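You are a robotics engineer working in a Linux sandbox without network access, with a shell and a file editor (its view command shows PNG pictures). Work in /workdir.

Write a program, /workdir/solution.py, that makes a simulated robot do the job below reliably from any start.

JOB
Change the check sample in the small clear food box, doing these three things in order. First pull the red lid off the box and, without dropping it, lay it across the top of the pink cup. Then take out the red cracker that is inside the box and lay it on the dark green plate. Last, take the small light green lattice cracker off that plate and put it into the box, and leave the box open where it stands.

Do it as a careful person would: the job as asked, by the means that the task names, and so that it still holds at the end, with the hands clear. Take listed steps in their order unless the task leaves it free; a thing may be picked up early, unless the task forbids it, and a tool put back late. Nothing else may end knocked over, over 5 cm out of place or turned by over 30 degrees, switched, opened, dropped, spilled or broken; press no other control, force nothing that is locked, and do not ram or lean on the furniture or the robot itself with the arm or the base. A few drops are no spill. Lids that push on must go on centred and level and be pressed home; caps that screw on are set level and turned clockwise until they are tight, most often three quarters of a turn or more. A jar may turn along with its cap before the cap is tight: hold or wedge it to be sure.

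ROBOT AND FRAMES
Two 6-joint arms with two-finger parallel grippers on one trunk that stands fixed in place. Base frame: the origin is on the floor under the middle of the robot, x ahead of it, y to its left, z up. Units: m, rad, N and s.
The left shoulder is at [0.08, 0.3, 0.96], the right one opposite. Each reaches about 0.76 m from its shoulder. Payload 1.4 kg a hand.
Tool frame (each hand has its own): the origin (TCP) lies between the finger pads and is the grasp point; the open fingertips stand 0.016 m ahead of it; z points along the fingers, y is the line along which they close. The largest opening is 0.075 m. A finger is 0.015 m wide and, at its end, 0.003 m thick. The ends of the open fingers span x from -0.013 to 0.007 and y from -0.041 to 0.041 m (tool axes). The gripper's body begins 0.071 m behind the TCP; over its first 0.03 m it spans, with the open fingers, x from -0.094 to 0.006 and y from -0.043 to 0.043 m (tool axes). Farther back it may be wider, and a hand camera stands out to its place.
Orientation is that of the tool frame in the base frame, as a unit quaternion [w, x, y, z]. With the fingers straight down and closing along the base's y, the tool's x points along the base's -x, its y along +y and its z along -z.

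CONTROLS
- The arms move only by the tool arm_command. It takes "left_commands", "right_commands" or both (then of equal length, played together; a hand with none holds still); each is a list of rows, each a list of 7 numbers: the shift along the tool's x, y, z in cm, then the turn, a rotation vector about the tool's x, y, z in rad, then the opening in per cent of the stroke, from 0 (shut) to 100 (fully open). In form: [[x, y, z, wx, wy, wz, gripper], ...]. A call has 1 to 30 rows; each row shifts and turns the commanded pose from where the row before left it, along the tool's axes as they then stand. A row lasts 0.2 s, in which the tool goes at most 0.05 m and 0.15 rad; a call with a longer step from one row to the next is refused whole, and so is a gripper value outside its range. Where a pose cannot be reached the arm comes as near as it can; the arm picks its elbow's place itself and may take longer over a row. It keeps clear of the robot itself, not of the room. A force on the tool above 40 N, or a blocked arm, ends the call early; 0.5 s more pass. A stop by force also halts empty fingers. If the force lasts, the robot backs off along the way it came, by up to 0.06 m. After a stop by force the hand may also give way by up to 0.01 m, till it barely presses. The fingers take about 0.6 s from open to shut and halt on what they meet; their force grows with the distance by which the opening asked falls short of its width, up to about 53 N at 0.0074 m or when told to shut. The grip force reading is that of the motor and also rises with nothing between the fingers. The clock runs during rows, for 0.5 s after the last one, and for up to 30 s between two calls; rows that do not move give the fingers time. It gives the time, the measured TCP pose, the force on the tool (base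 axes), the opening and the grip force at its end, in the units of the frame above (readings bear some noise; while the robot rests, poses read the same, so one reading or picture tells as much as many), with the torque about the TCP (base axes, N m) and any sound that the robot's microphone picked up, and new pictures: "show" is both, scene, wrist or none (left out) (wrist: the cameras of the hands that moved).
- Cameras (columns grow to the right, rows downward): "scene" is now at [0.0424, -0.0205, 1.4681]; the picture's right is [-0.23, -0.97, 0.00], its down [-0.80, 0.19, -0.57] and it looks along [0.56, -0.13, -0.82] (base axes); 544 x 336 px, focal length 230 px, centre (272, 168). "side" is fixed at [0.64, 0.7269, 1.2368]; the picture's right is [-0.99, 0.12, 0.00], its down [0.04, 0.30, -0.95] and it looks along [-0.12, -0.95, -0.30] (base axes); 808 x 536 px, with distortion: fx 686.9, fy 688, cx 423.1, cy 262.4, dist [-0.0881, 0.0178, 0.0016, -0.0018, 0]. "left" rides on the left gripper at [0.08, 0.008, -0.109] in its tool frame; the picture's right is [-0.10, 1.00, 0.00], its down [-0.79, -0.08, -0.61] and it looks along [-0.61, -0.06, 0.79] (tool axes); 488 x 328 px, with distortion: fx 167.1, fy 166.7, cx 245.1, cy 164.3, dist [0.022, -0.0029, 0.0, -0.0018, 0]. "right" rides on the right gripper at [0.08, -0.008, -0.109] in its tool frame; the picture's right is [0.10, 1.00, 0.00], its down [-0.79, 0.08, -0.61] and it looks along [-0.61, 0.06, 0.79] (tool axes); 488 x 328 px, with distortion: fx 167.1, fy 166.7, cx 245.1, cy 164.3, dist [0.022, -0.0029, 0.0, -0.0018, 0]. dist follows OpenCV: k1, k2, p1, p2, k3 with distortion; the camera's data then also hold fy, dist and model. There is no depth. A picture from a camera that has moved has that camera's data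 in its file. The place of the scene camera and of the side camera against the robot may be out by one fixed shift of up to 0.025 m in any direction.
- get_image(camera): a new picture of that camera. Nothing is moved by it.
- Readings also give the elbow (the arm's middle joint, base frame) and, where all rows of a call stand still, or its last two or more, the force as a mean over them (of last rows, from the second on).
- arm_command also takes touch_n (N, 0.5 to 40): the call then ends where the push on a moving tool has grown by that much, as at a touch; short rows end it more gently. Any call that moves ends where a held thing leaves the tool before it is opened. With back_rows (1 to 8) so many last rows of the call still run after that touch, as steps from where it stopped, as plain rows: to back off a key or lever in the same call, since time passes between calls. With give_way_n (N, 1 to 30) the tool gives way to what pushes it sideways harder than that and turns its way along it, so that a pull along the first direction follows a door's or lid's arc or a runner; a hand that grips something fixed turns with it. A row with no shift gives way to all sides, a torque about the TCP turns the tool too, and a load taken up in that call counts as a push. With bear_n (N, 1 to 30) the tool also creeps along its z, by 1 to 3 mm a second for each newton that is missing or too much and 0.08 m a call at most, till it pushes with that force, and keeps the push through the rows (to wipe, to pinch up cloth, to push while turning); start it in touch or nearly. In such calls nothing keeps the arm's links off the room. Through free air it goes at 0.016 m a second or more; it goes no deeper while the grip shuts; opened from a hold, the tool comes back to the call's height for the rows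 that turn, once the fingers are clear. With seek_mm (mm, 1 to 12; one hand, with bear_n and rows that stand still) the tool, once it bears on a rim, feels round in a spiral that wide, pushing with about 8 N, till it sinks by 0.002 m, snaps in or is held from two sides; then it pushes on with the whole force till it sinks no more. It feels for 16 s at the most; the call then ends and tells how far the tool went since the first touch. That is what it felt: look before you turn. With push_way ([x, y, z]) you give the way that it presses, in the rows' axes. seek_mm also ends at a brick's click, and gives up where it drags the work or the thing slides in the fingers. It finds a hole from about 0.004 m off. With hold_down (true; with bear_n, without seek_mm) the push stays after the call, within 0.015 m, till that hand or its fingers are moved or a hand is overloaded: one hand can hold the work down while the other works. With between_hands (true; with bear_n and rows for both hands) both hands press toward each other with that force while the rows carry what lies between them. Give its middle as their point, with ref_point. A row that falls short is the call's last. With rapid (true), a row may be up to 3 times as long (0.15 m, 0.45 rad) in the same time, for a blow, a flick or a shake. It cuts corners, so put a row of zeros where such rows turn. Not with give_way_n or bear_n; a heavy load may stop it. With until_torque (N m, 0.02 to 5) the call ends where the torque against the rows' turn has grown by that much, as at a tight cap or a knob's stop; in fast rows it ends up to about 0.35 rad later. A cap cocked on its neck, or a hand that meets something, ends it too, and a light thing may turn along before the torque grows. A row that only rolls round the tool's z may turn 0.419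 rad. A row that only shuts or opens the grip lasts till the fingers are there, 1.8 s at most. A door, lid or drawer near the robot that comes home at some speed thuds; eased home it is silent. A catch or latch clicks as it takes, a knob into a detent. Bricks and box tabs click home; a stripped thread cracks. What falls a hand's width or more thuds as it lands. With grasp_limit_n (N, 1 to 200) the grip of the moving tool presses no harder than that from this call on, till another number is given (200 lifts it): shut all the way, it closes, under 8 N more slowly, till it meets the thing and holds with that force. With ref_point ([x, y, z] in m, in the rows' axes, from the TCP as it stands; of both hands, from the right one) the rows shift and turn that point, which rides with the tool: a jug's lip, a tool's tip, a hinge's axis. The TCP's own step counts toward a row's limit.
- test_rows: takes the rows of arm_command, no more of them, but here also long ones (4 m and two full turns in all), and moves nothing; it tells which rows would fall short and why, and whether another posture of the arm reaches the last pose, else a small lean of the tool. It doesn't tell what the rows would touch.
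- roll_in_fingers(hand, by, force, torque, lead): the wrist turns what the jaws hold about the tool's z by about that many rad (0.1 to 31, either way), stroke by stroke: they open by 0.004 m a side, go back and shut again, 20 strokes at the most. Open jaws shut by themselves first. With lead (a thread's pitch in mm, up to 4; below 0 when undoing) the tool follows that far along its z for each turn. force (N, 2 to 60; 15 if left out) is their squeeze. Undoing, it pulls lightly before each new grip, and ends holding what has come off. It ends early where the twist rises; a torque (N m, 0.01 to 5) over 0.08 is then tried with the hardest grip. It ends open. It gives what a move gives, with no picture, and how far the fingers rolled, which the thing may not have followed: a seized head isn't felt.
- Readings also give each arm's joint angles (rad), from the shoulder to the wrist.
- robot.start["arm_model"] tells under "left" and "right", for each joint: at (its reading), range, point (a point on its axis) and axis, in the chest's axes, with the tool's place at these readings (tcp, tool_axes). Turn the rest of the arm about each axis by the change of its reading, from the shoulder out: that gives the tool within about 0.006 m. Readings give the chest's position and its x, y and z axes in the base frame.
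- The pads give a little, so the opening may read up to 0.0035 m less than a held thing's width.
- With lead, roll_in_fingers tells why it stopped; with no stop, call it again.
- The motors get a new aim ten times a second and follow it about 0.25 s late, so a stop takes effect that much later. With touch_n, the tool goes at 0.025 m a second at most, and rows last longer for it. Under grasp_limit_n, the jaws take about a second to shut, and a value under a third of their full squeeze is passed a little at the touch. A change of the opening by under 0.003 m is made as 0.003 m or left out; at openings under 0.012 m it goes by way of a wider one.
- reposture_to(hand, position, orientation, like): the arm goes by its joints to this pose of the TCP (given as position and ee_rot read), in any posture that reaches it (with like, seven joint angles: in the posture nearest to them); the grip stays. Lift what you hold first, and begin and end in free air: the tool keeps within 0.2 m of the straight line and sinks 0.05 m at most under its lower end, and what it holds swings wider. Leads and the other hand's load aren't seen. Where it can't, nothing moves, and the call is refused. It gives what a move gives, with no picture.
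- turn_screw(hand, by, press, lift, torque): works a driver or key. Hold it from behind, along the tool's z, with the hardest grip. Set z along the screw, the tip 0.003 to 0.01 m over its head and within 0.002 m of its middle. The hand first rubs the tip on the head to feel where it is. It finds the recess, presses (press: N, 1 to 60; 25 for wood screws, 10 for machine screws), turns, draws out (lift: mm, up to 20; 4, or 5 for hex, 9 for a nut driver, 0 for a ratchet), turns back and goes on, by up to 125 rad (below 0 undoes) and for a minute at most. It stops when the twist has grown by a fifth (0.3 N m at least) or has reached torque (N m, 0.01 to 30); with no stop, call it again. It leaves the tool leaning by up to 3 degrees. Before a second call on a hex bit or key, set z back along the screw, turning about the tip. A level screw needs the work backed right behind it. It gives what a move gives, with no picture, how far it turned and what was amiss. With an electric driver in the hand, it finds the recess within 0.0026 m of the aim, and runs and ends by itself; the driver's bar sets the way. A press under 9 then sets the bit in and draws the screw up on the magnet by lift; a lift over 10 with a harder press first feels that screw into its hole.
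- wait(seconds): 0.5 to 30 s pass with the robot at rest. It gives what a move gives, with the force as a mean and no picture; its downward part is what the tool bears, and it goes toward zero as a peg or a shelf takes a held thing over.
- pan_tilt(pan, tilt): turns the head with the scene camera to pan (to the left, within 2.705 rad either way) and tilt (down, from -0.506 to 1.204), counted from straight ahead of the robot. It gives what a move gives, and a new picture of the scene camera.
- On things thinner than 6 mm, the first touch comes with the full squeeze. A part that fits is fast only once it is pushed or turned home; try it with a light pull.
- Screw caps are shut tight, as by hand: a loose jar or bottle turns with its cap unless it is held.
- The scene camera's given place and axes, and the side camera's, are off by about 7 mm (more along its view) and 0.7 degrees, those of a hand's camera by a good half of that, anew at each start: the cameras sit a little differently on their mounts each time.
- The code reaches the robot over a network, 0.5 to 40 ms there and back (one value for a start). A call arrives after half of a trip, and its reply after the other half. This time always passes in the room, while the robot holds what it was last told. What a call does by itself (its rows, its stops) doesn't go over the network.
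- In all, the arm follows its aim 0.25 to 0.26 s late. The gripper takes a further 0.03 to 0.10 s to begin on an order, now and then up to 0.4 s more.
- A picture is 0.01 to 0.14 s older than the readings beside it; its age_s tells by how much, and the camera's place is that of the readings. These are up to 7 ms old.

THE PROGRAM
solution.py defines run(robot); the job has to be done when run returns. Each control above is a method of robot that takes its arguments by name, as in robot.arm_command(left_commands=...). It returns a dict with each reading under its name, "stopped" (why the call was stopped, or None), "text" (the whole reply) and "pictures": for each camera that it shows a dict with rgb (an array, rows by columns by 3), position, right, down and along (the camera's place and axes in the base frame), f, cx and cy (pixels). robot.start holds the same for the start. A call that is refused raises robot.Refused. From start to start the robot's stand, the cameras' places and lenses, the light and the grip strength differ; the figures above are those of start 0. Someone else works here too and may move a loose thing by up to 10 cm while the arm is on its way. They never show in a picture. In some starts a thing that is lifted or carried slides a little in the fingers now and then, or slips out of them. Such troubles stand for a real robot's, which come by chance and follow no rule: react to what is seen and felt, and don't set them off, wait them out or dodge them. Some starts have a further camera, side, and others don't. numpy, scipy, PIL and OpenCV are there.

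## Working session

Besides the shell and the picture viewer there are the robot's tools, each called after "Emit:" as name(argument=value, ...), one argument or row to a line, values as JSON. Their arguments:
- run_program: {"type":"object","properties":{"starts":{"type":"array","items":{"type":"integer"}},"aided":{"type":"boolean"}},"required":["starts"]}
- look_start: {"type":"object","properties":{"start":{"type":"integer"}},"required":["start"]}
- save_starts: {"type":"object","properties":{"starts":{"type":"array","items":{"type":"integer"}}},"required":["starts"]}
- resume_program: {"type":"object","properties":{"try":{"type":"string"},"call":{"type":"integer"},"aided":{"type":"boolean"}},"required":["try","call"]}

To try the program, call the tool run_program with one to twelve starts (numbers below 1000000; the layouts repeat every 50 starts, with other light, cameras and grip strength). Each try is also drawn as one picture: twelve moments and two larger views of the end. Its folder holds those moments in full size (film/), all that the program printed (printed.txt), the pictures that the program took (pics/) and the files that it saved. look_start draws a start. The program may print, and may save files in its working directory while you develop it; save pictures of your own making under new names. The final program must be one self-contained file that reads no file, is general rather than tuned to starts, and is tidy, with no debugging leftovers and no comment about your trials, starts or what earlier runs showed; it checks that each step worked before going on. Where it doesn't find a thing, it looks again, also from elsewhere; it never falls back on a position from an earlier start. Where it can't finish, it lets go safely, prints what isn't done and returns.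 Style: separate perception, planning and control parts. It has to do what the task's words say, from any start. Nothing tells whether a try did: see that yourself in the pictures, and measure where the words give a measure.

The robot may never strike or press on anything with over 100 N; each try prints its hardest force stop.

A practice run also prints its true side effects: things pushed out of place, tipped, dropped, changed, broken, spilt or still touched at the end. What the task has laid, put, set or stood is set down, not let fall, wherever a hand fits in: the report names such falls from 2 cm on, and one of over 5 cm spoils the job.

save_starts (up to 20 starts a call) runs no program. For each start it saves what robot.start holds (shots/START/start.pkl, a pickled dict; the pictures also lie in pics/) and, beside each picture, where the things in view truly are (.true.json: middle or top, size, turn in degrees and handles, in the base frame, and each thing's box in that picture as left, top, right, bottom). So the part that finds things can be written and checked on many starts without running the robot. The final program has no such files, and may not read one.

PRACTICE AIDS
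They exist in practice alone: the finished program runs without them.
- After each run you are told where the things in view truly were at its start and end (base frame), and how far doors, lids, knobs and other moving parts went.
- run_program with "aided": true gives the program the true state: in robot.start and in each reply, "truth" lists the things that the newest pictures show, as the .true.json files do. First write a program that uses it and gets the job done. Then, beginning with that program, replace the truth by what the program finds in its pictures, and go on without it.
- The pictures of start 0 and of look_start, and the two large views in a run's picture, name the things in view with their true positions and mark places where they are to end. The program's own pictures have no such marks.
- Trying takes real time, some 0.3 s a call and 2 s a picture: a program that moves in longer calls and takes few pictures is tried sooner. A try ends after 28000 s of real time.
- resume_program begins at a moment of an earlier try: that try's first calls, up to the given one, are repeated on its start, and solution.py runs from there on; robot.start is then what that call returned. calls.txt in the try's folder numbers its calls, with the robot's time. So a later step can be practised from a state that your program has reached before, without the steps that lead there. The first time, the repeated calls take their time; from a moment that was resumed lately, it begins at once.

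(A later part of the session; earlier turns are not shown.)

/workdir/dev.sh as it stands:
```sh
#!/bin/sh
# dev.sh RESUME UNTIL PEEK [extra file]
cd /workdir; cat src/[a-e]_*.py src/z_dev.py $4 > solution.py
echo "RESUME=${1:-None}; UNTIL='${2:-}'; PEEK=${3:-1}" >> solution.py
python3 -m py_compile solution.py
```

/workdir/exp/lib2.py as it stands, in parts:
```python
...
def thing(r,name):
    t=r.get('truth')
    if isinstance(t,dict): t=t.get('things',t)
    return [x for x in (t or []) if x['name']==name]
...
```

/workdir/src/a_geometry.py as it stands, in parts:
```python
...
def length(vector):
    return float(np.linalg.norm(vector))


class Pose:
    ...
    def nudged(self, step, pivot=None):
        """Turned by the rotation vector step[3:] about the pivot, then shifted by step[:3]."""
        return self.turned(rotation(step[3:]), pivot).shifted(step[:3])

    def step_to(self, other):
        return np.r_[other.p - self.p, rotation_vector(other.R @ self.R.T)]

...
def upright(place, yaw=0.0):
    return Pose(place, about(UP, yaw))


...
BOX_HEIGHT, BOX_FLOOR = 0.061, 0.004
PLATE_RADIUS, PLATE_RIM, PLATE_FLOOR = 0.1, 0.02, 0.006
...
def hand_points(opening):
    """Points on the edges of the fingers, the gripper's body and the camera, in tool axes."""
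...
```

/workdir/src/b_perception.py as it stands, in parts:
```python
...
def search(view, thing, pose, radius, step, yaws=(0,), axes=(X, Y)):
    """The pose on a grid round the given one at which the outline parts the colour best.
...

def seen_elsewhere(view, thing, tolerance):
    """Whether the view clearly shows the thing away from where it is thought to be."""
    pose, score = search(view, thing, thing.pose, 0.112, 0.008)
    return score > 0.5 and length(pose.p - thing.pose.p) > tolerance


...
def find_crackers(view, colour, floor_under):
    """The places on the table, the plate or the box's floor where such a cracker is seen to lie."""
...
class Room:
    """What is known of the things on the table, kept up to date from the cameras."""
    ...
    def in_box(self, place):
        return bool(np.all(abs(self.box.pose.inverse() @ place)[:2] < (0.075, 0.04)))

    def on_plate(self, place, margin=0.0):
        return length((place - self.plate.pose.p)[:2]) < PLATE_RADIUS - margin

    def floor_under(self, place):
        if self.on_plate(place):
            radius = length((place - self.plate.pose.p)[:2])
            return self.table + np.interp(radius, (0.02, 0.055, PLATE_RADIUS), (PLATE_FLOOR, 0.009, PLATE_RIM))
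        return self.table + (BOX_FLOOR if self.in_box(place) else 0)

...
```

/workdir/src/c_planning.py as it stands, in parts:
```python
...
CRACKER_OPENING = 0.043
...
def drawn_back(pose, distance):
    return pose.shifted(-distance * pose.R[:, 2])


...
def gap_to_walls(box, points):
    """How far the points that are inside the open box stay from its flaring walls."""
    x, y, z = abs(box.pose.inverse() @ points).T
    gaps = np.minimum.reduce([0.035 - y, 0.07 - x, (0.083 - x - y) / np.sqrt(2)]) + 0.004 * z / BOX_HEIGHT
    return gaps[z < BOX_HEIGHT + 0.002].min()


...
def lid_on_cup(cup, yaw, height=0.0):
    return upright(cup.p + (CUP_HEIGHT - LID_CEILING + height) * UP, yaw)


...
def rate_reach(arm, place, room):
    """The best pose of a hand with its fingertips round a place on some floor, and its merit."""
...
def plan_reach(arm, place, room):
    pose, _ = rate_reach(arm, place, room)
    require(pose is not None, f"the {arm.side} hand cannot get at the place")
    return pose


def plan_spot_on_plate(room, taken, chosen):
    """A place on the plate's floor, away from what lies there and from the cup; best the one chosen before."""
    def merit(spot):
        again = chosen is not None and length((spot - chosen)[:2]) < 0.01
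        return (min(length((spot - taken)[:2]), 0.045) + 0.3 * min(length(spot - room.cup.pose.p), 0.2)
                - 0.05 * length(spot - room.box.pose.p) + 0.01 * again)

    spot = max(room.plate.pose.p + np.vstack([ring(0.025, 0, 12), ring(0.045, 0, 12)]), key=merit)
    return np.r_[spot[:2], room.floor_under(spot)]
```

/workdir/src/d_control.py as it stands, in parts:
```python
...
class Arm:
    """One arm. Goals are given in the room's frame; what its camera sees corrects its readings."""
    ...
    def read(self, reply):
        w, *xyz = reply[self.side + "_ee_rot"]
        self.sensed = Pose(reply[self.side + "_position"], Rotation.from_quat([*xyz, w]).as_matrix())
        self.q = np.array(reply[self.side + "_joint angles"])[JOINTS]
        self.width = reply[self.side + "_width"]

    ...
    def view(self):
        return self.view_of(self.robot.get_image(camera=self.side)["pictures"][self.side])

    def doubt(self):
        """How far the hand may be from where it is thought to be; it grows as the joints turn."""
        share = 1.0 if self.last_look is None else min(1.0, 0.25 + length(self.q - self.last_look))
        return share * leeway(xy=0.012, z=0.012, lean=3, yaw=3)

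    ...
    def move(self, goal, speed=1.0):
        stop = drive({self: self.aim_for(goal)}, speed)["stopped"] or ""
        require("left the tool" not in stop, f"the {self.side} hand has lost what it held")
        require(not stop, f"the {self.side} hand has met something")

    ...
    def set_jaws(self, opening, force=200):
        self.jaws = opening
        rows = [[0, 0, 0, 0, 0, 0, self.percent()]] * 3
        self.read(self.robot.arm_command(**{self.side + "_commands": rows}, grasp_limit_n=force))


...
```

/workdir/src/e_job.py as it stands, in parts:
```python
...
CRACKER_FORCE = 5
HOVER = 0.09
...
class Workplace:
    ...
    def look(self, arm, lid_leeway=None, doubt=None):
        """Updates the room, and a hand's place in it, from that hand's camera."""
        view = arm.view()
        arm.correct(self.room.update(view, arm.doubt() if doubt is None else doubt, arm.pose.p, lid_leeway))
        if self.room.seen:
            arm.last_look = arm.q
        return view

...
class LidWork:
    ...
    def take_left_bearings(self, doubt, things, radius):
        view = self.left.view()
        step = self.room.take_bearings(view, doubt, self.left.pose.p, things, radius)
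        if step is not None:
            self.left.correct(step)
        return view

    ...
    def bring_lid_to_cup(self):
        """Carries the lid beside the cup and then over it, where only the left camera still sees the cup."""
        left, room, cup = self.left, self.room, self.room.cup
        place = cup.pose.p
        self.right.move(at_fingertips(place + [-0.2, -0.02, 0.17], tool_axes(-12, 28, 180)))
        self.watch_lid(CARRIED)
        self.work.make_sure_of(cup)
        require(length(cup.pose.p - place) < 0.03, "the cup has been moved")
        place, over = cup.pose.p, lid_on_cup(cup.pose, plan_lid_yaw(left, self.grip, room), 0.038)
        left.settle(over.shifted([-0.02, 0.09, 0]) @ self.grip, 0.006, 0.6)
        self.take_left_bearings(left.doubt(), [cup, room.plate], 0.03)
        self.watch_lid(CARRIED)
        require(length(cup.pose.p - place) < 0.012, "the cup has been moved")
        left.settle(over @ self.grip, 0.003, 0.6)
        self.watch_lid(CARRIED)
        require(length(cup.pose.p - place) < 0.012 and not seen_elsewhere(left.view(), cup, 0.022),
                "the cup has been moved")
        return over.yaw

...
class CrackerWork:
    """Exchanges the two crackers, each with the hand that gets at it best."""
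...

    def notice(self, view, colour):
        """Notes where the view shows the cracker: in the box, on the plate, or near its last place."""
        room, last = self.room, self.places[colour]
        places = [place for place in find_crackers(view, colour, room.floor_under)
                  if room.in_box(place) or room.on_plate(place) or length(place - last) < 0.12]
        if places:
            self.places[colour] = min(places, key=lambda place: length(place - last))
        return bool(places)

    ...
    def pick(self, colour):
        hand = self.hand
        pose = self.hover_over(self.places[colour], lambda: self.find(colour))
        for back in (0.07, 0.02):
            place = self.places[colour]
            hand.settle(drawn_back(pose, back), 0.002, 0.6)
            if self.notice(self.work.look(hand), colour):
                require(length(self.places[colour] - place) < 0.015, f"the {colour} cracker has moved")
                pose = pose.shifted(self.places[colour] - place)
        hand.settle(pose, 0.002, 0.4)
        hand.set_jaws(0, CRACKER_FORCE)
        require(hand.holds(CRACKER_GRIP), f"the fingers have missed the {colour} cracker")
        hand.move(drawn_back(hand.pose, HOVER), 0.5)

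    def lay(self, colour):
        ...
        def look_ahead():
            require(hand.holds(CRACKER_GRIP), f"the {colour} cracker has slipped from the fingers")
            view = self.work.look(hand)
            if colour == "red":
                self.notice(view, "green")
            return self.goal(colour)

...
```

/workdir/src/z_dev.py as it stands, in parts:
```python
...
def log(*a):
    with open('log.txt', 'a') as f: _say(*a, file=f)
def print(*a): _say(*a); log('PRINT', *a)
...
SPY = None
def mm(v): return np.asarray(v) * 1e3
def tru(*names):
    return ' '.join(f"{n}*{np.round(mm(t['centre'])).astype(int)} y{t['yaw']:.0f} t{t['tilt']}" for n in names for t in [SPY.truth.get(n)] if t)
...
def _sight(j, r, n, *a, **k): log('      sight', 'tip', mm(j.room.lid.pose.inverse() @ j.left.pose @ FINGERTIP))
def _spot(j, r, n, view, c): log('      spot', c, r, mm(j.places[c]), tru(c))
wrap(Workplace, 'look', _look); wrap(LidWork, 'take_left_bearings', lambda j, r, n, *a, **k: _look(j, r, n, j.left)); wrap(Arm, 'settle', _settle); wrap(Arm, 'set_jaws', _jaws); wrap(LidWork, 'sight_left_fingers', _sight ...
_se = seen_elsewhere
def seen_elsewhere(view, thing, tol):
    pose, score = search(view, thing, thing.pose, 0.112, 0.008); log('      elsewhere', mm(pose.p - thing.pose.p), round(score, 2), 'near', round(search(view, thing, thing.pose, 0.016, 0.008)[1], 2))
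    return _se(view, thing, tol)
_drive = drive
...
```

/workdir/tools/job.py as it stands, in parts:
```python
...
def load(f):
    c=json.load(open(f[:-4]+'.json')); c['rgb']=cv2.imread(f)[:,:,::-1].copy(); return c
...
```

View /workdir/view/m.png

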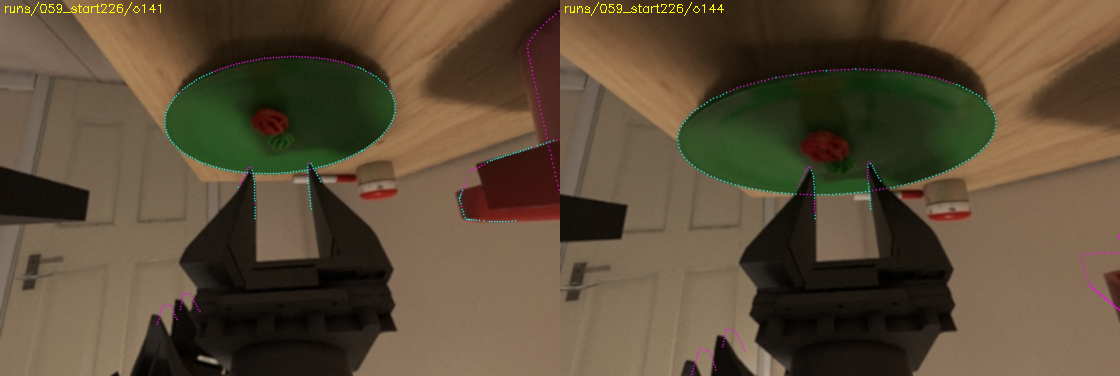

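```bash
cd /workdir; cat > tools/sub.py <<'EOF'
def sub(p, pairs):
    p='/workdir/src/'+p
    s=open(p).read()
    for a,b in pairs:
        assert s.count(a)==1, (p, a, s.count(a))
        s=s.replace(a,b)
    open(p,'w').write(s)
EOF
python3 - <<'EOF'
import sys; sys.path.insert(0,'tools'); from sub import sub
sub('e_job.py', [
('''        self.take_left_bearings(left.doubt(), [cup, room.plate], 0.03)
''',''),
('''not seen_elsewhere(left.view(), cup, 0.022),''','''not seen_elsewhere(left.view(), cup),'''),
('''    def notice(self, view, colour):
        """Notes where the view shows the cracker: in the box, on the plate, or near its last place."""
        room, last = self.room, self.places[colour]
        places = [place for place in find_crackers(view, colour, room.floor_under)
                  if room.in_box(place) or room.on_plate(place) or length(place - last) < 0.12]
''','''    def notice(self, view, colour, within=0.3):
        """Notes where the view shows the cracker, if that is not too far from its last place."""
        last = self.places[colour]
        places = [place for place in find_crackers(view, colour, self.room.floor_under)
                  if length(place - last) < within and self.room.near_work(place)]
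'''),
('''self.notice(self.work.look(hand), colour):
                require''','''self.notice(self.work.look(hand), colour, 0.04):
                require'''),
('''self.notice(view, "green")''','''self.notice(view, "green", 0.11)'''),
])
sub('b_perception.py', [
('''def seen_elsewhere(view, thing, tolerance):
    """Whether the view clearly shows the thing away from where it is thought to be."""
    pose, score = search(view, thing, thing.pose, 0.112, 0.008)
    return score > 0.5 and length(pose.p - thing.pose.p) > tolerance
''','''def seen_elsewhere(view, thing):
    """Whether the view clearly shows the thing away from where it is thought to be."""
    near, far = (search(view, thing, thing.pose, radius, 0.008)[1] for radius in (0.024, 0.112))
    return far > max(0.55, near + 0.25)
'''),
('''    def floor_under(self, place):
        if self.on_plate(place):
            radius = length((place - self.plate.pose.p)[:2])
            return self.table + np.interp(radius, (0.02, 0.055, PLATE_RADIUS), (PLATE_FLOOR, 0.009, PLATE_RIM))
''','''    def near_work(self, place):
        """Whether a cracker can have got to the place: the plate, the box, or the table round the box."""
        return self.on_plate(place) or length(place - self.box_middle) < 0.16

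    def floor_under(self, place):
        if self.on_plate(place):
            radii, heights = (0.02, 0.055, PLATE_RADIUS), (PLATE_FLOOR, 0.009, PLATE_RIM)
            return self.table + np.interp(length((place - self.plate.pose.p)[:2]), radii, heights)
'''),
])
sub('c_planning.py', [('''A place on the plate's floor, away from what lies there and from the cup; best the one chosen before.''','''A place on the plate, away from what lies there and from the cup; best the one chosen before.''')])
sub('z_dev.py', [("def seen_elsewhere(view, thing, tol):","def seen_elsewhere(view, thing):"),("return _se(view, thing, tol)","return _se(view, thing)"),("0.016, 0.008)[1]","0.024, 0.008)[1]"),("def _spot(j, r, n, view, c)","def _spot(j, r, n, view, c, *a)")])
EOF
cat > tools/margins.py <<'EOF'
import sys, re, glob
for d in sorted(sum((glob.glob(f'/workdir/runs/{r}_start*') for r in sys.argv[1:]), [])):
    L=open(d+'/log.txt').read(); parts=re.split(r'^== (\w+).*$', L, flags=re.M); S={}
    for k,v in zip(parts[1::2],parts[2::2]): S[k]=S.get(k,'')+v
    j=lambda k: re.findall(r'jaws \w (\S+)', S.get(k,''))
    pulls=len(re.findall('pull \[', S.get('pull_lid','')))
    peel=len(re.findall('look', S.get('peel_lid','')))
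    tip=re.findall(r'tip \[(.*?)\]', S.get('clasp_box',''))
    lay=len(re.findall('look', S.get('lay_lid','')))
    print(d.split('start')[-1], 'pinch', j('pinch_lid'), 'clasp', j('clasp_box'), ' '.join(tip[-1].split()) if tip else '', 'pull', 2*pulls+2, 'peel', peel, 'draw', len(j('set_box_back')), 'lay', lay, 'crk', [w for w in j('take_out_red')+j('put_in_green') if float(w)<0.04])
EOF
python3 tools/margins.py 056 057 059 2>/dev/null | tr -d "'"
```

```text
18 pinch [0.016] clasp [0.073] -40.3 -0.4 3.2 pull 14 peel 1 draw 3 lay 3 crk [0.03, 0.0262]
19 pinch [0.0163] clasp [0.0737] -40.1 0. 6.7 pull 12 peel 1 draw 5 lay 3 crk [0.0301, 0.026]
20 pinch [0.016] clasp [0.0731] -39. -0.2 2.8 pull 16 peel 1 draw 5 lay 3 crk [0.0294, 0.0263]
21 pinch [0.0159] clasp [0.0736] -40.4 0.1 6.3 pull 10 peel 2 draw 5 lay 3 crk [0.0296, 0.0255]
22 pinch [0.0164] clasp [0.0736] -38.8 0.4 5.6 pull 10 peel 1 draw 3 lay 3 crk [0.03, 0.0258]
23 pinch [0.016] clasp [0.0731] -40.5 0.5 3.7 pull 14 peel 1 draw 3 lay 3 crk [0.0286, 0.0255]
24 pinch [0.016] clasp [0.0733] -39.5 -1.3 3.3 pull 10 peel 1 draw 3 lay 3 crk [0.0301, 0.0259]
225 pinch [0.0162] clasp [0.0735] -41.3 -0.6 5.5 pull 12 peel 1 draw 3 lay 3 crk [0.029, 0.0256]
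226 pinch [0.016] clasp [0.0734] -39.7 -0.9 4. pull 12 peel 1 draw 3 lay 3 crk [0.0286, 0.0258]
227 pinch [0.016] clasp [0.073] -41.5 -0.4 3.9 pull 14 peel 2 draw 3 lay 3 crk [0.03, 0.0262]
228 pinch [0.0162] clasp [0.0734] -40.4 0. 5.6 pull 12 peel 1 draw 3 lay 3 crk [0.0301, 0.026]
229 pinch [0.0168] clasp [0.0737] -39.3 0.4 6.6 pull 12 peel 1 draw 3 lay 3 crk [0.0265, 0.0257]
230 pinch [0.0168] clasp [0.0733] -38.4 0. 3. pull 10 peel 2 draw 3 lay 3 crk [0.0298, 0.0256]
231 pinch [0.016] clasp [0.073] -39.9 0.4 2.6 pull 8 peel 1 draw 5 lay 3 crk [0.0305, 0.0265]
232 pinch [0.016] clasp [0.0733] -41.7 0.7 6.1 pull 10 peel 1 draw 3 lay 3 crk [0.0299, 0.0256]
233 pinch [0.0161] clasp [0.0736] -40.9 1.6 6.1 pull 14 peel 1 draw 5 lay 3 crk [0.0301, 0.026]
234 pinch [0.0156] clasp [0.0734] -40.5 0.3 5.2 pull 12 peel 1 draw 3 lay 3 crk [0.0303, 0.0252]
235 pinch [0.0159] clasp [0.0733] -39.6 -0.7 2.9 pull 10 peel 1 draw 3 lay 3 crk [0.0302, 0.026]
236 pinch [0.0156] clasp [0.0731] -40.1 -0.4 3.5 pull 10 peel 1 draw 3 lay 3 crk [0.0301, 0.0262]
```

```bash
cd /workdir; cat > exp/m3.py <<'EOF'

# emulated cracker slips on the way
_lay, _done, _rng = CrackerWork.lay, set(), None
def _lay2(j, colour):
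    global _rng
    _rng = _rng or np.random.default_rng(int(SPY.start['pictures']['scene']['rgb'].sum()) % 100000)
    if colour not in _done:
        _done.add(colour); h = j.hand
        goal = drawn_back(plan_reach(h, j.goal(colour), j.room), HOVER)
        share = _rng.uniform(0.05, 0.75) if colour == 'red' else _rng.uniform(0.25, 0.95)
        h.move(h.pose.nudged(share * h.pose.step_to(goal)), 0.7)
        h.set_jaws(0.04); h.set_jaws(0, CRACKER_FORCE); SPY.get_image(camera='scene')
        log('   SLIP', colour, round(share, 2), mm(h.pose.p), tru(colour))
    return _lay(j, colour)
CrackerWork.lay = _lay2
EOF
./dev.sh None "" 1 exp/m3.py && echo built
```

```text
built
```

Emit:
run_program(
  starts=[37,38,39,40,41,42],
  aided=true,
)

```text
start 37: the program ran to its end; ended at 306 s after 235 calls; force stops 0; side effects: none; picture: runs/060_start37/film.png
truly, at the start (base frame, m): food box middle [0.4, 0.08, 0.83], turned 0.0 degrees; cracker middle [0.4, 0.08, 0.812], turned -90.0 degrees; side plate middle [0.41, -0.13, 0.81], turned -90.0 degrees; cracker middle [0.41, -0.13, 0.814], turned -90.0 degrees; marker pen middle [0.53, -0.301, 0.808], turned -90.0 degrees; marker cap middle [0.582, -0.301, 0.809], turned -90.0 degrees; dial middle [0.61, -0.25, 0.848], turned to 0.0 degrees (shut 0.0, open 355.0); lid middle [0.4, 0.08, 0.859], turned 0.0 degrees; kitchen timer middle [0.61, -0.25, 0.817], turned -90.0 degrees; top left chest drawer middle [0.454, 0.244, 0.644], slid to 0.0 (shut 0.0, open 0.343); top right chest drawer middle [0.454, -0.144, 0.644], slid to 0.0 (shut 0.0, open 0.343); tumbler middle [0.68, 0.38, 0.846], turned -90.0 degrees; plastic cup middle [0.56, 0.0, 0.85], turned -90.0 degrees; dish cloth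 middle [0.482, 0.688, 0.801], its own corners [[0.378, 0.797, 0.801], [0.372, 0.59, 0.801], [0.581, 0.583, 0.801], [0.586, 0.79, 0.802]], 100% lying open
truly, at the end (base frame, m): food box middle [0.419, 0.079, 0.83], turned -2.0 degrees; cracker middle [0.053, -0.212, 0.054], turned -130.0 degrees; side plate middle [0.41, -0.13, 0.81], turned -90.0 degrees; cracker middle [0.41, -0.13, 0.814], turned -90.0 degrees; marker pen middle [0.53, -0.301, 0.808], turned -90.0 degrees; marker cap middle [0.582, -0.301, 0.809], turned -90.0 degrees; dial middle [0.61, -0.25, 0.848], turned to 0.0 degrees (shut 0.0, open 355.0); kitchen timer middle [0.61, -0.25, 0.817], turned -90.0 degrees; tumbler middle [0.68, 0.38, 0.846], turned -90.0 degrees; lid middle [0.562, 0.001, 0.898], turned -9.0 degrees; top left chest drawer middle [0.454, 0.244, 0.644], slid to 0.0 (shut 0.0, open 0.343); plastic cup middle [0.56, 0.0, 0.85], turned -90.0 degrees; top right chest drawer middle [0.454, -0.144, 0.644], slid to 0.0 (shut 0.0, open 0.343); dish cloth middle [0.482, 0.688, 0.801], its own corners [[0.378, 0.797, 0.801], [0.372, 0.59, 0.801], [0.581, 0.583, 0.801], [0.586, 0.79, 0.802]], 100% lying open
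truly, parts that move: dial turns from 0 (shut) to 355 (open) degrees: 0 at the start, 0 to 0 on the way, 0 at the end; top left chest drawer slides from 0 (shut) to 343 (open) mm: 0 at the start, 0 to 0 on the way, 0 at the end; top right chest drawer slides from 0 (shut) to 343 (open) mm: 0 at the start, 0 to 0 on the way, 0 at the end; middle left chest drawer slides from 0 (shut) to 343 (open) mm: 0 at the start, 0 to 0 on the way, 0 at the end
Trying again: the red cracker has slipped from the fingers.
Trying again: the red cracker is nowhere to be seen.
Trying again: the red cracker is nowhere to be seen.
Trying again: the red cracker is nowhere to be seen.
Trying again: the red cracker is nowhere to be seen.
Giving up: the red cracker is nowhere to be seen. Not done: laying the red cracker on the plate, putting the green cracker into the box, checking the result.

start 38: the program ran to its end; ended at 283 s after 228 calls; force stops 0; side effects: cracker was dropped, not set down; cracker was let fall 7 cm into its place; picture: runs/060_start38/film.png
truly, at the start (base frame, m): food box middle [0.45, 0.03, 0.83], turned 0.0 degrees; cracker middle [0.45, 0.03, 0.812], turned -90.0 degrees; side plate middle [0.46, -0.18, 0.81], turned -90.0 degrees; cracker middle [0.46, -0.18, 0.814], turned -90.0 degrees; marker pen middle [0.58, -0.351, 0.808], turned -90.0 degrees; marker cap middle [0.632, -0.351, 0.809], turned -90.0 degrees; dial middle [0.66, -0.3, 0.848], turned to 0.0 degrees (shut 0.0, open 355.0); kitchen timer middle [0.66, -0.3, 0.817], turned -90.0 degrees; lid middle [0.45, 0.03, 0.859], turned 0.0 degrees; top right chest drawer middle [0.504, -0.194, 0.644], slid to 0.0 (shut 0.0, open 0.343); top left chest drawer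 middle [0.504, 0.194, 0.644], slid to 0.0 (shut 0.0, open 0.343); plastic cup middle [0.61, -0.05, 0.85], turned -90.0 degrees; tumbler middle [0.73, 0.33, 0.846], turned -90.0 degrees; dish cloth middle [0.532, 0.638, 0.801], its own corners [[0.428, 0.747, 0.801], [0.422, 0.54, 0.801], [0.631, 0.533, 0.801], [0.636, 0.74, 0.802]], 100% lying open
truly, at the end (base frame, m): food box middle [0.443, 0.032, 0.83], turned -12.0 degrees; cracker middle [0.422, -0.153, 0.814], turned -163.0 degrees; side plate middle [0.46, -0.18, 0.81], turned -90.0 degrees; cracker middle [0.447, 0.036, 0.812], turned 146.0 degrees; marker pen middle [0.58, -0.351, 0.808], turned -90.0 degrees; marker cap middle [0.632, -0.351, 0.809], turned -90.0 degrees; dial middle [0.66, -0.3, 0.848], turned to 0.0 degrees (shut 0.0, open 355.0); kitchen timer middle [0.66, -0.3, 0.817], turned -90.0 degrees; lid middle [0.61, -0.049, 0.898], turned -14.0 degrees; plastic cup middle [0.61, -0.05, 0.85], turned -90.0 degrees; top right chest drawer middle [0.504, -0.194, 0.644], slid to 0.0 (shut 0.0, open 0.343); top left chest drawer middle [0.504, 0.194, 0.644], slid to 0.0 (shut 0.0, open 0.343); tumbler middle [0.73, 0.33, 0.846], turned -90.0 degrees; dish cloth middle [0.532, 0.638, 0.801], its own corners [[0.428, 0.747, 0.801], [0.422, 0.54, 0.801], [0.631, 0.533, 0.801], [0.636, 0.74, 0.802]], 100% lying open
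truly, parts that move: dial turns from 0 (shut) to 355 (open) degrees: 0 at the start, 0 to 0 on the way, 0 at the end; top right chest drawer slides from 0 (shut) to 343 (open) mm: 0 at the start, 0 to 0 on the way, 0 at the end; top left chest drawer slides from 0 (shut) to 343 (open) mm: 0 at the start, 0 to 0 on the way, 0 at the end; middle left chest drawer slides from 0 (shut) to 343 (open) mm: 0 at the start, 0 to 0 on the way, 0 at the end; middle right chest drawer slides from 0 (shut) to 343 (open) mm: 0 at the start, 0 to 0 on the way, 0 at the end
Trying again: the red cracker has slipped from the fingers.
Trying again: the green cracker has slipped from the fingers.
The lid lies on the cup, the red cracker on the plate, the green one in the open box.

start 39: the program ran to its end; ended at 314 s after 257 calls; force stops 0; side effects: none; picture: runs/060_start39/film.png
truly, at the start (base frame, m): food box middle [0.45, 0.08, 0.83], turned 0.0 degrees; cracker middle [0.45, 0.08, 0.812], turned -90.0 degrees; side plate middle [0.46, -0.13, 0.81], turned -90.0 degrees; cracker middle [0.46, -0.13, 0.814], turned -90.0 degrees; marker pen middle [0.58, -0.301, 0.808], turned -90.0 degrees; lid middle [0.45, 0.08, 0.859], turned 0.0 degrees; marker cap middle [0.632, -0.301, 0.809], turned -90.0 degrees; dial middle [0.66, -0.25, 0.848], turned to 0.0 degrees (shut 0.0, open 355.0); top left chest drawer middle [0.504, 0.244, 0.644], slid to 0.0 (shut 0.0, open 0.343); kitchen timer middle [0.66, -0.25, 0.817], turned -90.0 degrees; top right chest drawer middle [0.504, -0.144, 0.644], slid to 0.0 (shut 0.0, open 0.343); tumbler middle [0.73, 0.38, 0.846], turned -90.0 degrees; plastic cup middle [0.61, 0.0, 0.85], turned -90.0 degrees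; dish cloth middle [0.532, 0.688, 0.801], its own corners [[0.428, 0.797, 0.801], [0.422, 0.59, 0.801], [0.631, 0.583, 0.801], [0.636, 0.79, 0.802]], 100% lying open
truly, at the end (base frame, m): food box middle [0.454, 0.079, 0.83], turned -5.0 degrees; cracker middle [0.418, -0.114, 0.814], turned -96.0 degrees; side plate middle [0.46, -0.13, 0.81], turned -90.0 degrees; cracker middle [0.457, 0.081, 0.812], turned -74.0 degrees; marker pen middle [0.58, -0.301, 0.808], turned -90.0 degrees; marker cap middle [0.632, -0.301, 0.809], turned -90.0 degrees; dial middle [0.66, -0.25, 0.848], turned to 0.0 degrees (shut 0.0, open 355.0); kitchen timer middle [0.66, -0.25, 0.817], turned -90.0 degrees; top left chest drawer middle [0.504, 0.244, 0.644], slid to 0.0 (shut 0.0, open 0.343); tumbler middle [0.73, 0.38, 0.846], turned -90.0 degrees; lid middle [0.612, 0.0, 0.898], turned -4.0 degrees; plastic cup middle [0.61, 0.0, 0.85], turned -90.0 degrees; top right chest drawer middle [0.504, -0.144, 0.644], slid to 0.0 (shut 0.0, open 0.343)
truly, parts that move: dial turns from 0 (shut) to 355 (open) degrees: 0 at the start, 0 to 0 on the way, 0 at the end; top left chest drawer slides from 0 (shut) to 343 (open) mm: 0 at the start, 0 to 0 on the way, 0 at the end; top right chest drawer slides from 0 (shut) to 343 (open) mm: 0 at the start, 0 to 0 on the way, 0 at the end; middle left chest drawer slides from 0 (shut) to 343 (open) mm: 0 at the start, 0 to 0 on the way, 0 at the end; middle right chest drawer slides from 0 (shut) to 343 (open) mm: 0 at the start, 0 to 0 on the way, 0 at the end
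Trying again: the red cracker has slipped from the fingers.
Trying again: the green cracker has slipped from the fingers.
The lid lies on the cup, the red cracker on the plate, the green one in the open box.

start 40: the program ran to its end; ended at 199 s after 161 calls; force stops 0; side effects: cracker was dropped, not set down; cracker was let fall 8 cm into its place; picture: runs/060_start40/film.png
truly, at the start (base frame, m): food box middle [0.5, 0.08, 0.83], turned 0.0 degrees; cracker middle [0.5, 0.08, 0.812], turned -90.0 degrees; side plate middle [0.51, -0.13, 0.81], turned -90.0 degrees; cracker middle [0.51, -0.13, 0.814], turned -90.0 degrees; marker pen middle [0.63, -0.301, 0.808], turned -90.0 degrees; lid middle [0.5, 0.08, 0.859], turned 0.0 degrees; top left chest drawer middle [0.554, 0.244, 0.644], slid to 0.0 (shut 0.0, open 0.343); marker cap middle [0.682, -0.301, 0.809], turned -90.0 degrees; dial middle [0.71, -0.25, 0.848], turned to 0.0 degrees (shut 0.0, open 355.0); kitchen timer middle [0.71, -0.25, 0.817], turned -90.0 degrees; top right chest drawer middle [0.554, -0.144, 0.644], slid to 0.0 (shut 0.0, open 0.343); tumbler middle [0.78, 0.38, 0.846], turned -90.0 degrees; plastic cup middle [0.66, 0.0, 0.85], turned -90.0 degrees; dish cloth middle [0.582, 0.688, 0.801], its own corners [[0.478, 0.797, 0.801], [0.472, 0.59, 0.801], [0.681, 0.583, 0.801], [0.686, 0.79, 0.802]], 100% lying open
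truly, at the end (base frame, m): food box middle [0.494, 0.074, 0.83], turned -13.0 degrees; cracker middle [0.455, 0.094, 0.812], turned 86.0 degrees; side plate middle [0.51, -0.13, 0.81], turned -90.0 degrees; cracker middle [0.51, -0.13, 0.814], turned -90.0 degrees; marker pen middle [0.63, -0.301, 0.808], turned -90.0 degrees; marker cap middle [0.682, -0.301, 0.809], turned -90.0 degrees; dial middle [0.71, -0.25, 0.848], turned to 0.0 degrees (shut 0.0, open 355.0); kitchen timer middle [0.71, -0.25, 0.817], turned -90.0 degrees; top left chest drawer middle [0.554, 0.244, 0.644], slid to 0.0 (shut 0.0, open 0.343); lid middle [0.659, -0.001, 0.898], turned -6.0 degrees; top right chest drawer middle [0.554, -0.144, 0.644], slid to 0.0 (shut 0.0, open 0.343)
truly, parts that move: top left chest drawer slides from 0 (shut) to 343 (open) mm: 0 at the start, 0 to 0 on the way, 0 at the end; dial turns from 0 (shut) to 355 (open) degrees: 0 at the start, 0 to 0 on the way, 0 at the end; top right chest drawer slides from 0 (shut) to 343 (open) mm: 0 at the start, 0 to 0 on the way, 0 at the end; middle left chest drawer slides from 0 (shut) to 343 (open) mm: 0 at the start, 0 to 0 on the way, 0 at the end
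Trying again: the red cracker has slipped from the fingers.
Trying again: the left hand cannot get at the place.
Trying again: the right hand cannot get at the place.
Trying again: the right hand cannot get at the place.
Trying again: the right hand cannot get at the place.
Giving up: the right hand cannot get at the place. Not done: laying the red cracker on the plate, putting the green cracker into the box, checking the result.

start 41: the program ran to its end; ended at 296 s after 238 calls; force stops 0; side effects: cracker was let fall 5 cm into its place; picture: runs/060_start41/film.png
truly, at the start (base frame, m): food box middle [0.4, 0.08, 0.83], turned 0.0 degrees; cracker middle [0.4, 0.08, 0.812], turned -90.0 degrees; side plate middle [0.41, -0.13, 0.81], turned -90.0 degrees; cracker middle [0.41, -0.13, 0.814], turned -90.0 degrees; marker pen middle [0.53, -0.301, 0.808], turned -90.0 degrees; marker cap middle [0.582, -0.301, 0.809], turned -90.0 degrees; lid middle [0.4, 0.08, 0.859], turned 0.0 degrees; dial middle [0.61, -0.25, 0.848], turned to 0.0 degrees (shut 0.0, open 355.0); kitchen timer middle [0.61, -0.25, 0.817], turned -90.0 degrees; top left chest drawer middle [0.454, 0.244, 0.644], slid to 0.0 (shut 0.0, open 0.343); top right chest drawer middle [0.454, -0.144, 0.644], slid to 0.0 (shut 0.0, open 0.343); tumbler middle [0.68, 0.38, 0.846], turned -90.0 degrees; plastic cup middle [0.56, 0.0, 0.85], turned -90.0 degrees; dish cloth middle [0.482, 0.688, 0.801], its own corners [[0.378, 0.797, 0.801], [0.372, 0.59, 0.801], [0.581, 0.583, 0.801], [0.586, 0.79, 0.802]], 100% lying open
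truly, at the end (base frame, m): food box middle [0.417, 0.071, 0.83], turned -2.0 degrees; cracker middle [0.387, -0.09, 0.814], turned 7.0 degrees; side plate middle [0.41, -0.13, 0.81], turned -90.0 degrees; cracker middle [0.418, 0.074, 0.815], turned -150.0 degrees; marker pen middle [0.53, -0.301, 0.808], turned -90.0 degrees; marker cap middle [0.582, -0.301, 0.809], turned -90.0 degrees; dial middle [0.61, -0.25, 0.848], turned to 0.0 degrees (shut 0.0, open 355.0); kitchen timer middle [0.61, -0.25, 0.817], turned -90.0 degrees; tumbler middle [0.68, 0.38, 0.846], turned -90.0 degrees; lid middle [0.561, 0.001, 0.898], turned -8.0 degrees; top left chest drawer middle [0.454, 0.244, 0.644], slid to 0.0 (shut 0.0, open 0.343); plastic cup middle [0.56, 0.0, 0.85], turned -90.0 degrees; top right chest drawer middle [0.454, -0.144, 0.644], slid to 0.0 (shut 0.0, open 0.343); dish cloth middle [0.482, 0.688, 0.801], its own corners [[0.378, 0.797, 0.801], [0.372, 0.59, 0.801], [0.581, 0.583, 0.801], [0.586, 0.79, 0.802]], 100% lying open
truly, parts that move: dial turns from 0 (shut) to 355 (open) degrees: 0 at the start, 0 to 0 on the way, 0 at the end; top left chest drawer slides from 0 (shut) to 343 (open) mm: 0 at the start, 0 to 0 on the way, 0 at the end; top right chest drawer slides from 0 (shut) to 343 (open) mm: 0 at the start, 0 to 0 on the way, 0 at the end; middle left chest drawer slides from 0 (shut) to 343 (open) mm: 0 at the start, 0 to 0 on the way, 0 at the end; middle right chest drawer slides from 0 (shut) to 343 (open) mm: 0 at the start, 0 to 0 on the way, 0 at the end
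Trying again: the red cracker has slipped from the fingers.
Trying again: the green cracker has slipped from the fingers.
The lid lies on the cup, the red cracker on the plate, the green one in the open box.

start 42: the program ran to its end; ended at 359 s after 287 calls; force stops 0; side effects: none; picture: runs/060_start42/film.png
truly, at the start (base frame, m): food box middle [0.45, 0.03, 0.83], turned 0.0 degrees; cracker middle [0.45, 0.03, 0.812], turned -90.0 degrees; side plate middle [0.46, -0.18, 0.81], turned -90.0 degrees; cracker middle [0.46, -0.18, 0.814], turned -90.0 degrees; marker pen middle [0.58, -0.351, 0.808], turned -90.0 degrees; marker cap middle [0.632, -0.351, 0.809], turned -90.0 degrees; dial middle [0.66, -0.3, 0.848], turned to 0.0 degrees (shut 0.0, open 355.0); kitchen timer middle [0.66, -0.3, 0.817], turned -90.0 degrees; lid middle [0.45, 0.03, 0.859], turned 0.0 degrees; top left chest drawer middle [0.504, 0.194, 0.644], slid to 0.0 (shut 0.0, open 0.343); top right chest drawer middle [0.504, -0.194, 0.644], slid to 0.0 (shut 0.0, open 0.343); plastic cup middle [0.61, -0.05, 0.85], turned -90.0 degrees; tumbler middle [0.73, 0.33, 0.846], turned -90.0 degrees; dish cloth middle [0.532, 0.638, 0.801], its own corners [[0.428, 0.747, 0.801], [0.422, 0.54, 0.801], [0.631, 0.533, 0.801], [0.636, 0.74, 0.802]], 100% lying open
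truly, at the end (base frame, m): food box middle [0.445, 0.029, 0.83], turned -11.0 degrees; cracker middle [0.423, -0.16, 0.814], turned 89.0 degrees; side plate middle [0.46, -0.18, 0.81], turned -90.0 degrees; cracker middle [0.453, 0.026, 0.815], turned -46.0 degrees; marker pen middle [0.58, -0.351, 0.808], turned -90.0 degrees; dial middle [0.66, -0.3, 0.848], turned to 0.0 degrees (shut 0.0, open 355.0); marker cap middle [0.632, -0.351, 0.809], turned -90.0 degrees; kitchen timer middle [0.66, -0.3, 0.817], turned -90.0 degrees; lid middle [0.612, -0.05, 0.898], turned 0.0 degrees; plastic cup middle [0.61, -0.05, 0.85], turned -90.0 degrees; top right chest drawer middle [0.504, -0.194, 0.644], slid to 0.0 (shut 0.0, open 0.343); tumbler middle [0.73, 0.33, 0.846], turned -90.0 degrees; top left chest drawer middle [0.504, 0.194, 0.644], slid to 0.0 (shut 0.0, open 0.343); dish cloth middle [0.532, 0.638, 0.801], its own corners [[0.428, 0.747, 0.801], [0.422, 0.54, 0.801], [0.631, 0.533, 0.801], [0.636, 0.74, 0.802]], 100% lying open
truly, parts that move: dial turns from 0 (shut) to 355 (open) degrees: 0 at the start, 0 to 0 on the way, 0 at the end; top left chest drawer slides from 0 (shut) to 343 (open) mm: 0 at the start, 0 to 0 on the way, 0 at the end; top right chest drawer slides from 0 (shut) to 343 (open) mm: 0 at the start, 0 to 0 on the way, 0 at the end; middle left chest drawer slides from 0 (shut) to 343 (open) mm: 0 at the start, 0 to 0 on the way, 0 at the end; middle right chest drawer slides from 0 (shut) to 343 (open) mm: 0 at the start, 0 to 0 on the way, 0 at the end
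Trying again: the red cracker has slipped from the fingers.
Trying again: the green cracker has slipped from the fingers.
Trying again: the hand finds no steady aim.
Trying again: the hand finds no steady aim.
The lid lies on the cup, the red cracker on the plate, the green one in the open box.
```

```bash
cd /workdir; for s in 37 38 39 40 41 42; do echo "-- $s"; grep -h "SLIP" runs/060_start$s/log.txt | cut -c1-120; done; awk '/SLIP green/,/== check/' runs/060_start42/log.txt | grep "spot\|PRINT\|settle" | cut -c1-120 | head -42; awk '/SLIP red/,/^end/' runs/060_start40/log.txt | grep "spot\|look" | cut -c1-170 | head -6
```

```text
-- 37
   SLIP red 0.35 [389.5 -16.7 911.2] red*[  53 -212   54] y-130 t180
-- 38
   SLIP red 0.55 [427.4 -99.7 908.3] red*[ 464 -158  814] y-163 t180
   SLIP green 0.89 [445.7 -20.  910. ] green*[431 -44 808] y147 t0
-- 39
   SLIP red 0.31 [439.8 -17.5 905. ] red*[440 -12 808] y-97 t0
   SLIP green 0.32 [457.  -97.2 902.9] green*[455 -92 814] y-82 t0
-- 40
   SLIP red 0.08 [491.2 106.  906.3] red*[455  94 812] y86 t180
-- 41
   SLIP red 0.63 [382.9 -70.9 918.5] red*[ 392 -108  814] y9 t180
   SLIP green 0.53 [402.7   2.7 910.2] green*[311 -21 811] y-131 t122
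-- 42
   SLIP red 0.38 [430.6 -77.5 909.7] red*[397 -57 808] y89 t0
   SLIP green 0.45 [ 447.  -120.8  908. ] green*[ 469 -241  817] y-54 t58
[187] settle r n1 miss [-1.1 -0.4  1.1] [ 0.   0.1 -0.3] q [0.63, 0.88, 0.86, 1.22, 1.32, -0.74]
PRINT Trying again: the green cracker has slipped from the fingers.
[190] settle r n1 miss [ 2.2  0.3 -0.4] [-0.  -0.3  0.4] q [0.18, 0.5, 1.48, 1.05, 1.29, -1.04]
      spot green True [ 469.3 -240.   814.3] green*[ 469 -241  817] y-54 t58
[192] settle r n1 miss [-1.2 -0.8  0.5] [0.1 0.2 0.2] q [0.03, 0.51, 1.44, 1.13, 1.27, -1.2]
      spot green False [ 469.3 -240.   814.3] green*[ 469 -241  817] y-54 t58
[195] settle r n2 miss [1.7 1.5 2.3] [ 0.  -0.7 -0.2] q [0.16, 0.46, 1.39, 1.2, 1.28, -1.06]
      spot green True [ 470.3 -241.6  814.6] green*[ 469 -241  817] y-54 t58
[197] settle r n1 miss [ 0.9 -0.5  0.1] [-0.2 -0.4  0.4] q [0.04, 0.52, 1.43, 1.13, 1.28, -1.2]
      spot green False [ 470.3 -241.6  814.6] green*[ 469 -241  817] y-54 t58
[200] settle r n2 miss [ 1.6 -0.2  0.4] [-0.1 -0.1 -0.4] q [0.16, 0.46, 1.38, 1.2, 1.29, -1.06]
      spot green True [ 468.9 -242.8  814.7] green*[ 469 -241  817] y-54 t58
[202] settle r n1 miss [ 1.6 -1.2  1.2] [ 0.2 -0.4  0.2] q [0.03, 0.51, 1.44, 1.13, 1.27, -1.2]
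      spot green False [ 468.9 -242.8  814.7] green*[ 469 -241  817] y-54 t58
[204] settle r n1 miss [-1.7 -1.7 -3.1] [-0.   0.9  0.1] q [0.15, 0.47, 1.39, 1.21, 1.28, -1.07]
      spot green True [ 469.2 -241.8  814.5] green*[ 469 -241  817] y-54 t58
[206] settle r n1 miss [ 0.5 -1.   2. ] [-0.2 -0.3 -0.1] q [0.04, 0.51, 1.43, 1.13, 1.28, -1.19]
      spot green False [ 469.2 -241.8  814.5] green*[ 469 -241  817] y-54 t58
[209] settle r n2 miss [3.1 0.9 2.3] [ 0.1 -0.8 -0.1] q [0.16, 0.46, 1.38, 1.19, 1.28, -1.06]
      spot green True [ 468.3 -242.7  814.6] green*[ 469 -241  817] y-54 t58
PRINT Trying again: the hand finds no steady aim.
[213] settle r n1 miss [1.8 0.2 1.6] [-0.1 -0.6  0.3] q [0.04, 0.51, 1.44, 1.12, 1.28, -1.2]
      spot green False [ 468.3 -242.7  814.6] green*[ 469 -241  817] y-54 t58
[215] settle r n1 miss [-1.9 -0.8 -3.2] [0.2 0.9 0.1] q [0.15, 0.46, 1.4, 1.2, 1.27, -1.07]
      spot green True [ 469.1 -242.1  814.5] green*[ 469 -241  817] y-54 t58
[217] settle r n1 miss [ 1.  -1.1  0.3] [ 0.  -0.4  0. ] q [0.03, 0.52, 1.43, 1.13, 1.28, -1.19]
      spot green False [ 469.1 -242.1  814.5] green*[ 469 -241  817] y-54 t58
[220] settle r n2 miss [ 1.  -0.2  3. ] [ 0.1 -0.4 -0.2] q [0.16, 0.45, 1.39, 1.2, 1.28, -1.06]
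      spot green True [ 469.  -241.8  814.3] green*[ 469 -241  817] y-54 t58
[222] settle r n1 miss [ 1.1 -1.2  1.7] [-0.1 -0.7  0.3] q [0.04, 0.51, 1.44, 1.12, 1.28, -1.19]
      spot green False [ 469.  -241.8  814.3] green*[ 469 -241  817] y-54 t58
[225] settle r n2 miss [ 1.7 -0.1  1.7] [ 0.1 -0.6 -0.1] q [0.16, 0.45, 1.39, 1.2, 1.28, -1.06]
      spot green True [ 469.2 -241.6  814.2] green*[ 469 -241  817] y-54 t58
[227] settle r n1 miss [ 1.4 -0.1  1.2] [ 0.2 -0.6  0.3] q [0.04, 0.51, 1.44, 1.12, 1.28, -1.19]
      spot green False [ 469.2 -241.6  814.2] green*[ 469 -241  817] y-54 t58
[230] settle r n2 miss [ 0.5 -0.2  1.4] [-0.  -0.1  0. ] q [0.16, 0.46, 1.39, 1.2, 1.28, -1.06]
      spot green True [ 468.8 -242.4  814.4] green*[ 469 -241  817] y-54 t58
[232] settle r n1 miss [ 1.3 -0.3  1.3] [-0.1 -0.6 -0. ] q [0.04, 0.5, 1.44, 1.12, 1.28, -1.18]
      spot green False [ 468.8 -242.4  814.4] green*[ 469 -241  817] y-54 t58
[235] settle r n2 miss [1.1 0.4 0.9] [-0.2 -0.3 -0.2] q [0.16, 0.45, 1.39, 1.19, 1.29, -1.05]
      spot green True [ 469.7 -242.6  814.4] green*[ 469 -241  817] y-54 t58
PRINT Trying again: the hand finds no steady aim.
[143] look l err [-6.9 13.7  5.1] [-0.4 -0.8 -0. ] seen blp box [486.   86.3 805.7] y-12.9 plate [ 502.8 -121. ] tip [490.2 111.4 898.8] food box*[494  74 830] y-13 t0
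      spot red True [445.4 106.6 809.7] red*[455  94 812] y86 t180
[149] look r err [-8.6 -1.4  5.5] [-0.3  3.2 -0.8] seen blp box [485.9  89.7 805.7] y-10.5 plate [ 504.4 -121.9] tip [ 467.5 -138.4  977.8] food box*[494  74 830] y-13 t0
```

```bash
cd /workdir; cat tools/plan.py | head -30; cat > tools/cover.py <<'EOF'
import sys, pickle, time, numpy as np
src=''.join(open(f'/workdir/src/{f}.py').read() for f in 'a_geometry b_perception c_planning d_control e_job'.split())
exec(src)
if len(sys.argv)>1: exec(open(sys.argv[1]).read())
class R: start=pickle.load(open('/workdir/shots/0/start.pkl','rb'))
arms=[Arm(R,'right'),Arm(R,'left')]
def gap(pose, room): return gap_to_walls(room.box, pose @ hand_points(CRACKER_OPENING))
t=time.time(); n=0
for bx,by,yaw in [(0.5,0.08,-12),(0.5,0.03,-15),(0.45,0.03,-11),(0.41,0.08,-4)]:
    room=Room(); b=np.array([bx,by,0.8]); room.box.pose=upright(b,yaw); room.plate.pose=upright(b+[0.01,-0.21,0]); room.cup.pose=upright(b+[0.16,-0.08,0]); room.lid.pose=lid_on_cup(room.cup.pose,-5)
    print(bx,by)
    for y in (0.018,0,-0.018):
        row=''
        for x in (-0.053,-0.042,-0.028,0,0.028,0.042,0.053):
            if abs(x)>0.05: y_=np.clip(y,-0.012,0.012)
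            else: y_=y
            place=room.box.pose@[x,y_,BOX_FLOOR]; best=max(((*rate_reach(a,place,room),a) for a in arms), key=itemgetter(1)); n+=2
            row+='      --     ' if best[0] is None else f' {best[2].side[0]}{best[1]:6.2f}/{1e3*gap(best[0],room):4.0f} '[:13]
        print(row)
print((time.time()-t)/n)
EOF
python3 tools/cover.py
```

```text
import pickle,glob,time
for f in sorted(glob.glob('/workdir/src/[a-d]_*.py')): exec(open(f).read())
np.set_printoptions(precision=2,suppress=True,linewidth=200)
st=pickle.load(open('/workdir/shots/0/start.pkl','rb'))
ch=Pose(st["chest position"], np.transpose(st["chest axes"]))
L=Linkage(st['arm_model']['left'],ch); R=Linkage(st['arm_model']['right'],ch)
LAY=[(0.5,0.03),(0.45,0.13),(0.5,0.08),(0.4,0.08),(0.45,0.03),(0.45,0.08)]
0.5 0.08
      --      l -0.29/ -10 l -0.08/  -2 l  0.15/   7 l  0.02/   3 l -0.09/   3 l -0.23/  -7
      --           --      l -0.02/  -0 l  0.18/  12 l  0.13/   7 l  0.02/   3 l -0.23/  -7
      --           --      l -0.09/  -1 l  0.06/   6 l -0.02/   4 l -0.13/  -1 l -0.25/  -6
0.5 0.03
      --      l -0.29/ -10 l -0.08/  -2 l  0.11/   7 l  0.02/   3 l -0.09/   3 l -0.23/  -7
      --           --      r -0.02/  -0 l  0.18/  12 r  0.13/   7 l  0.02/   3 l -0.23/  -7
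      --           --      l -0.09/  -1 l  0.06/   6 l -0.02/   4 l -0.13/  -1 l -0.25/  -6
0.45 0.03
      --      l -0.29/ -10 l -0.08/  -2 l  0.15/   7 l  0.02/   3 l -0.09/   3 l -0.23/  -7
      --           --      r -0.02/  -0 r  0.18/  12 r  0.13/   7 l  0.02/   3 l -0.23/  -7
      --      r -0.29/ -10 r -0.08/  -2 r  0.15/   7 r  0.02/   3 r -0.09/   3 r -0.23/  -7
0.41 0.08
      --      l -0.29/ -10 l -0.08/  -2 l  0.15/   7 l  0.02/   3 l -0.09/   3 l -0.23/  -7
      --           --      r -0.02/  -0 r  0.18/  12 r  0.13/   7 l  0.02/   3 l -0.23/  -7
      --      r -0.29/ -10 r -0.08/  -2 r  0.14/   7 r  0.02/   3 r -0.09/   3 r -0.25/  -7
0.1400119491985866
```

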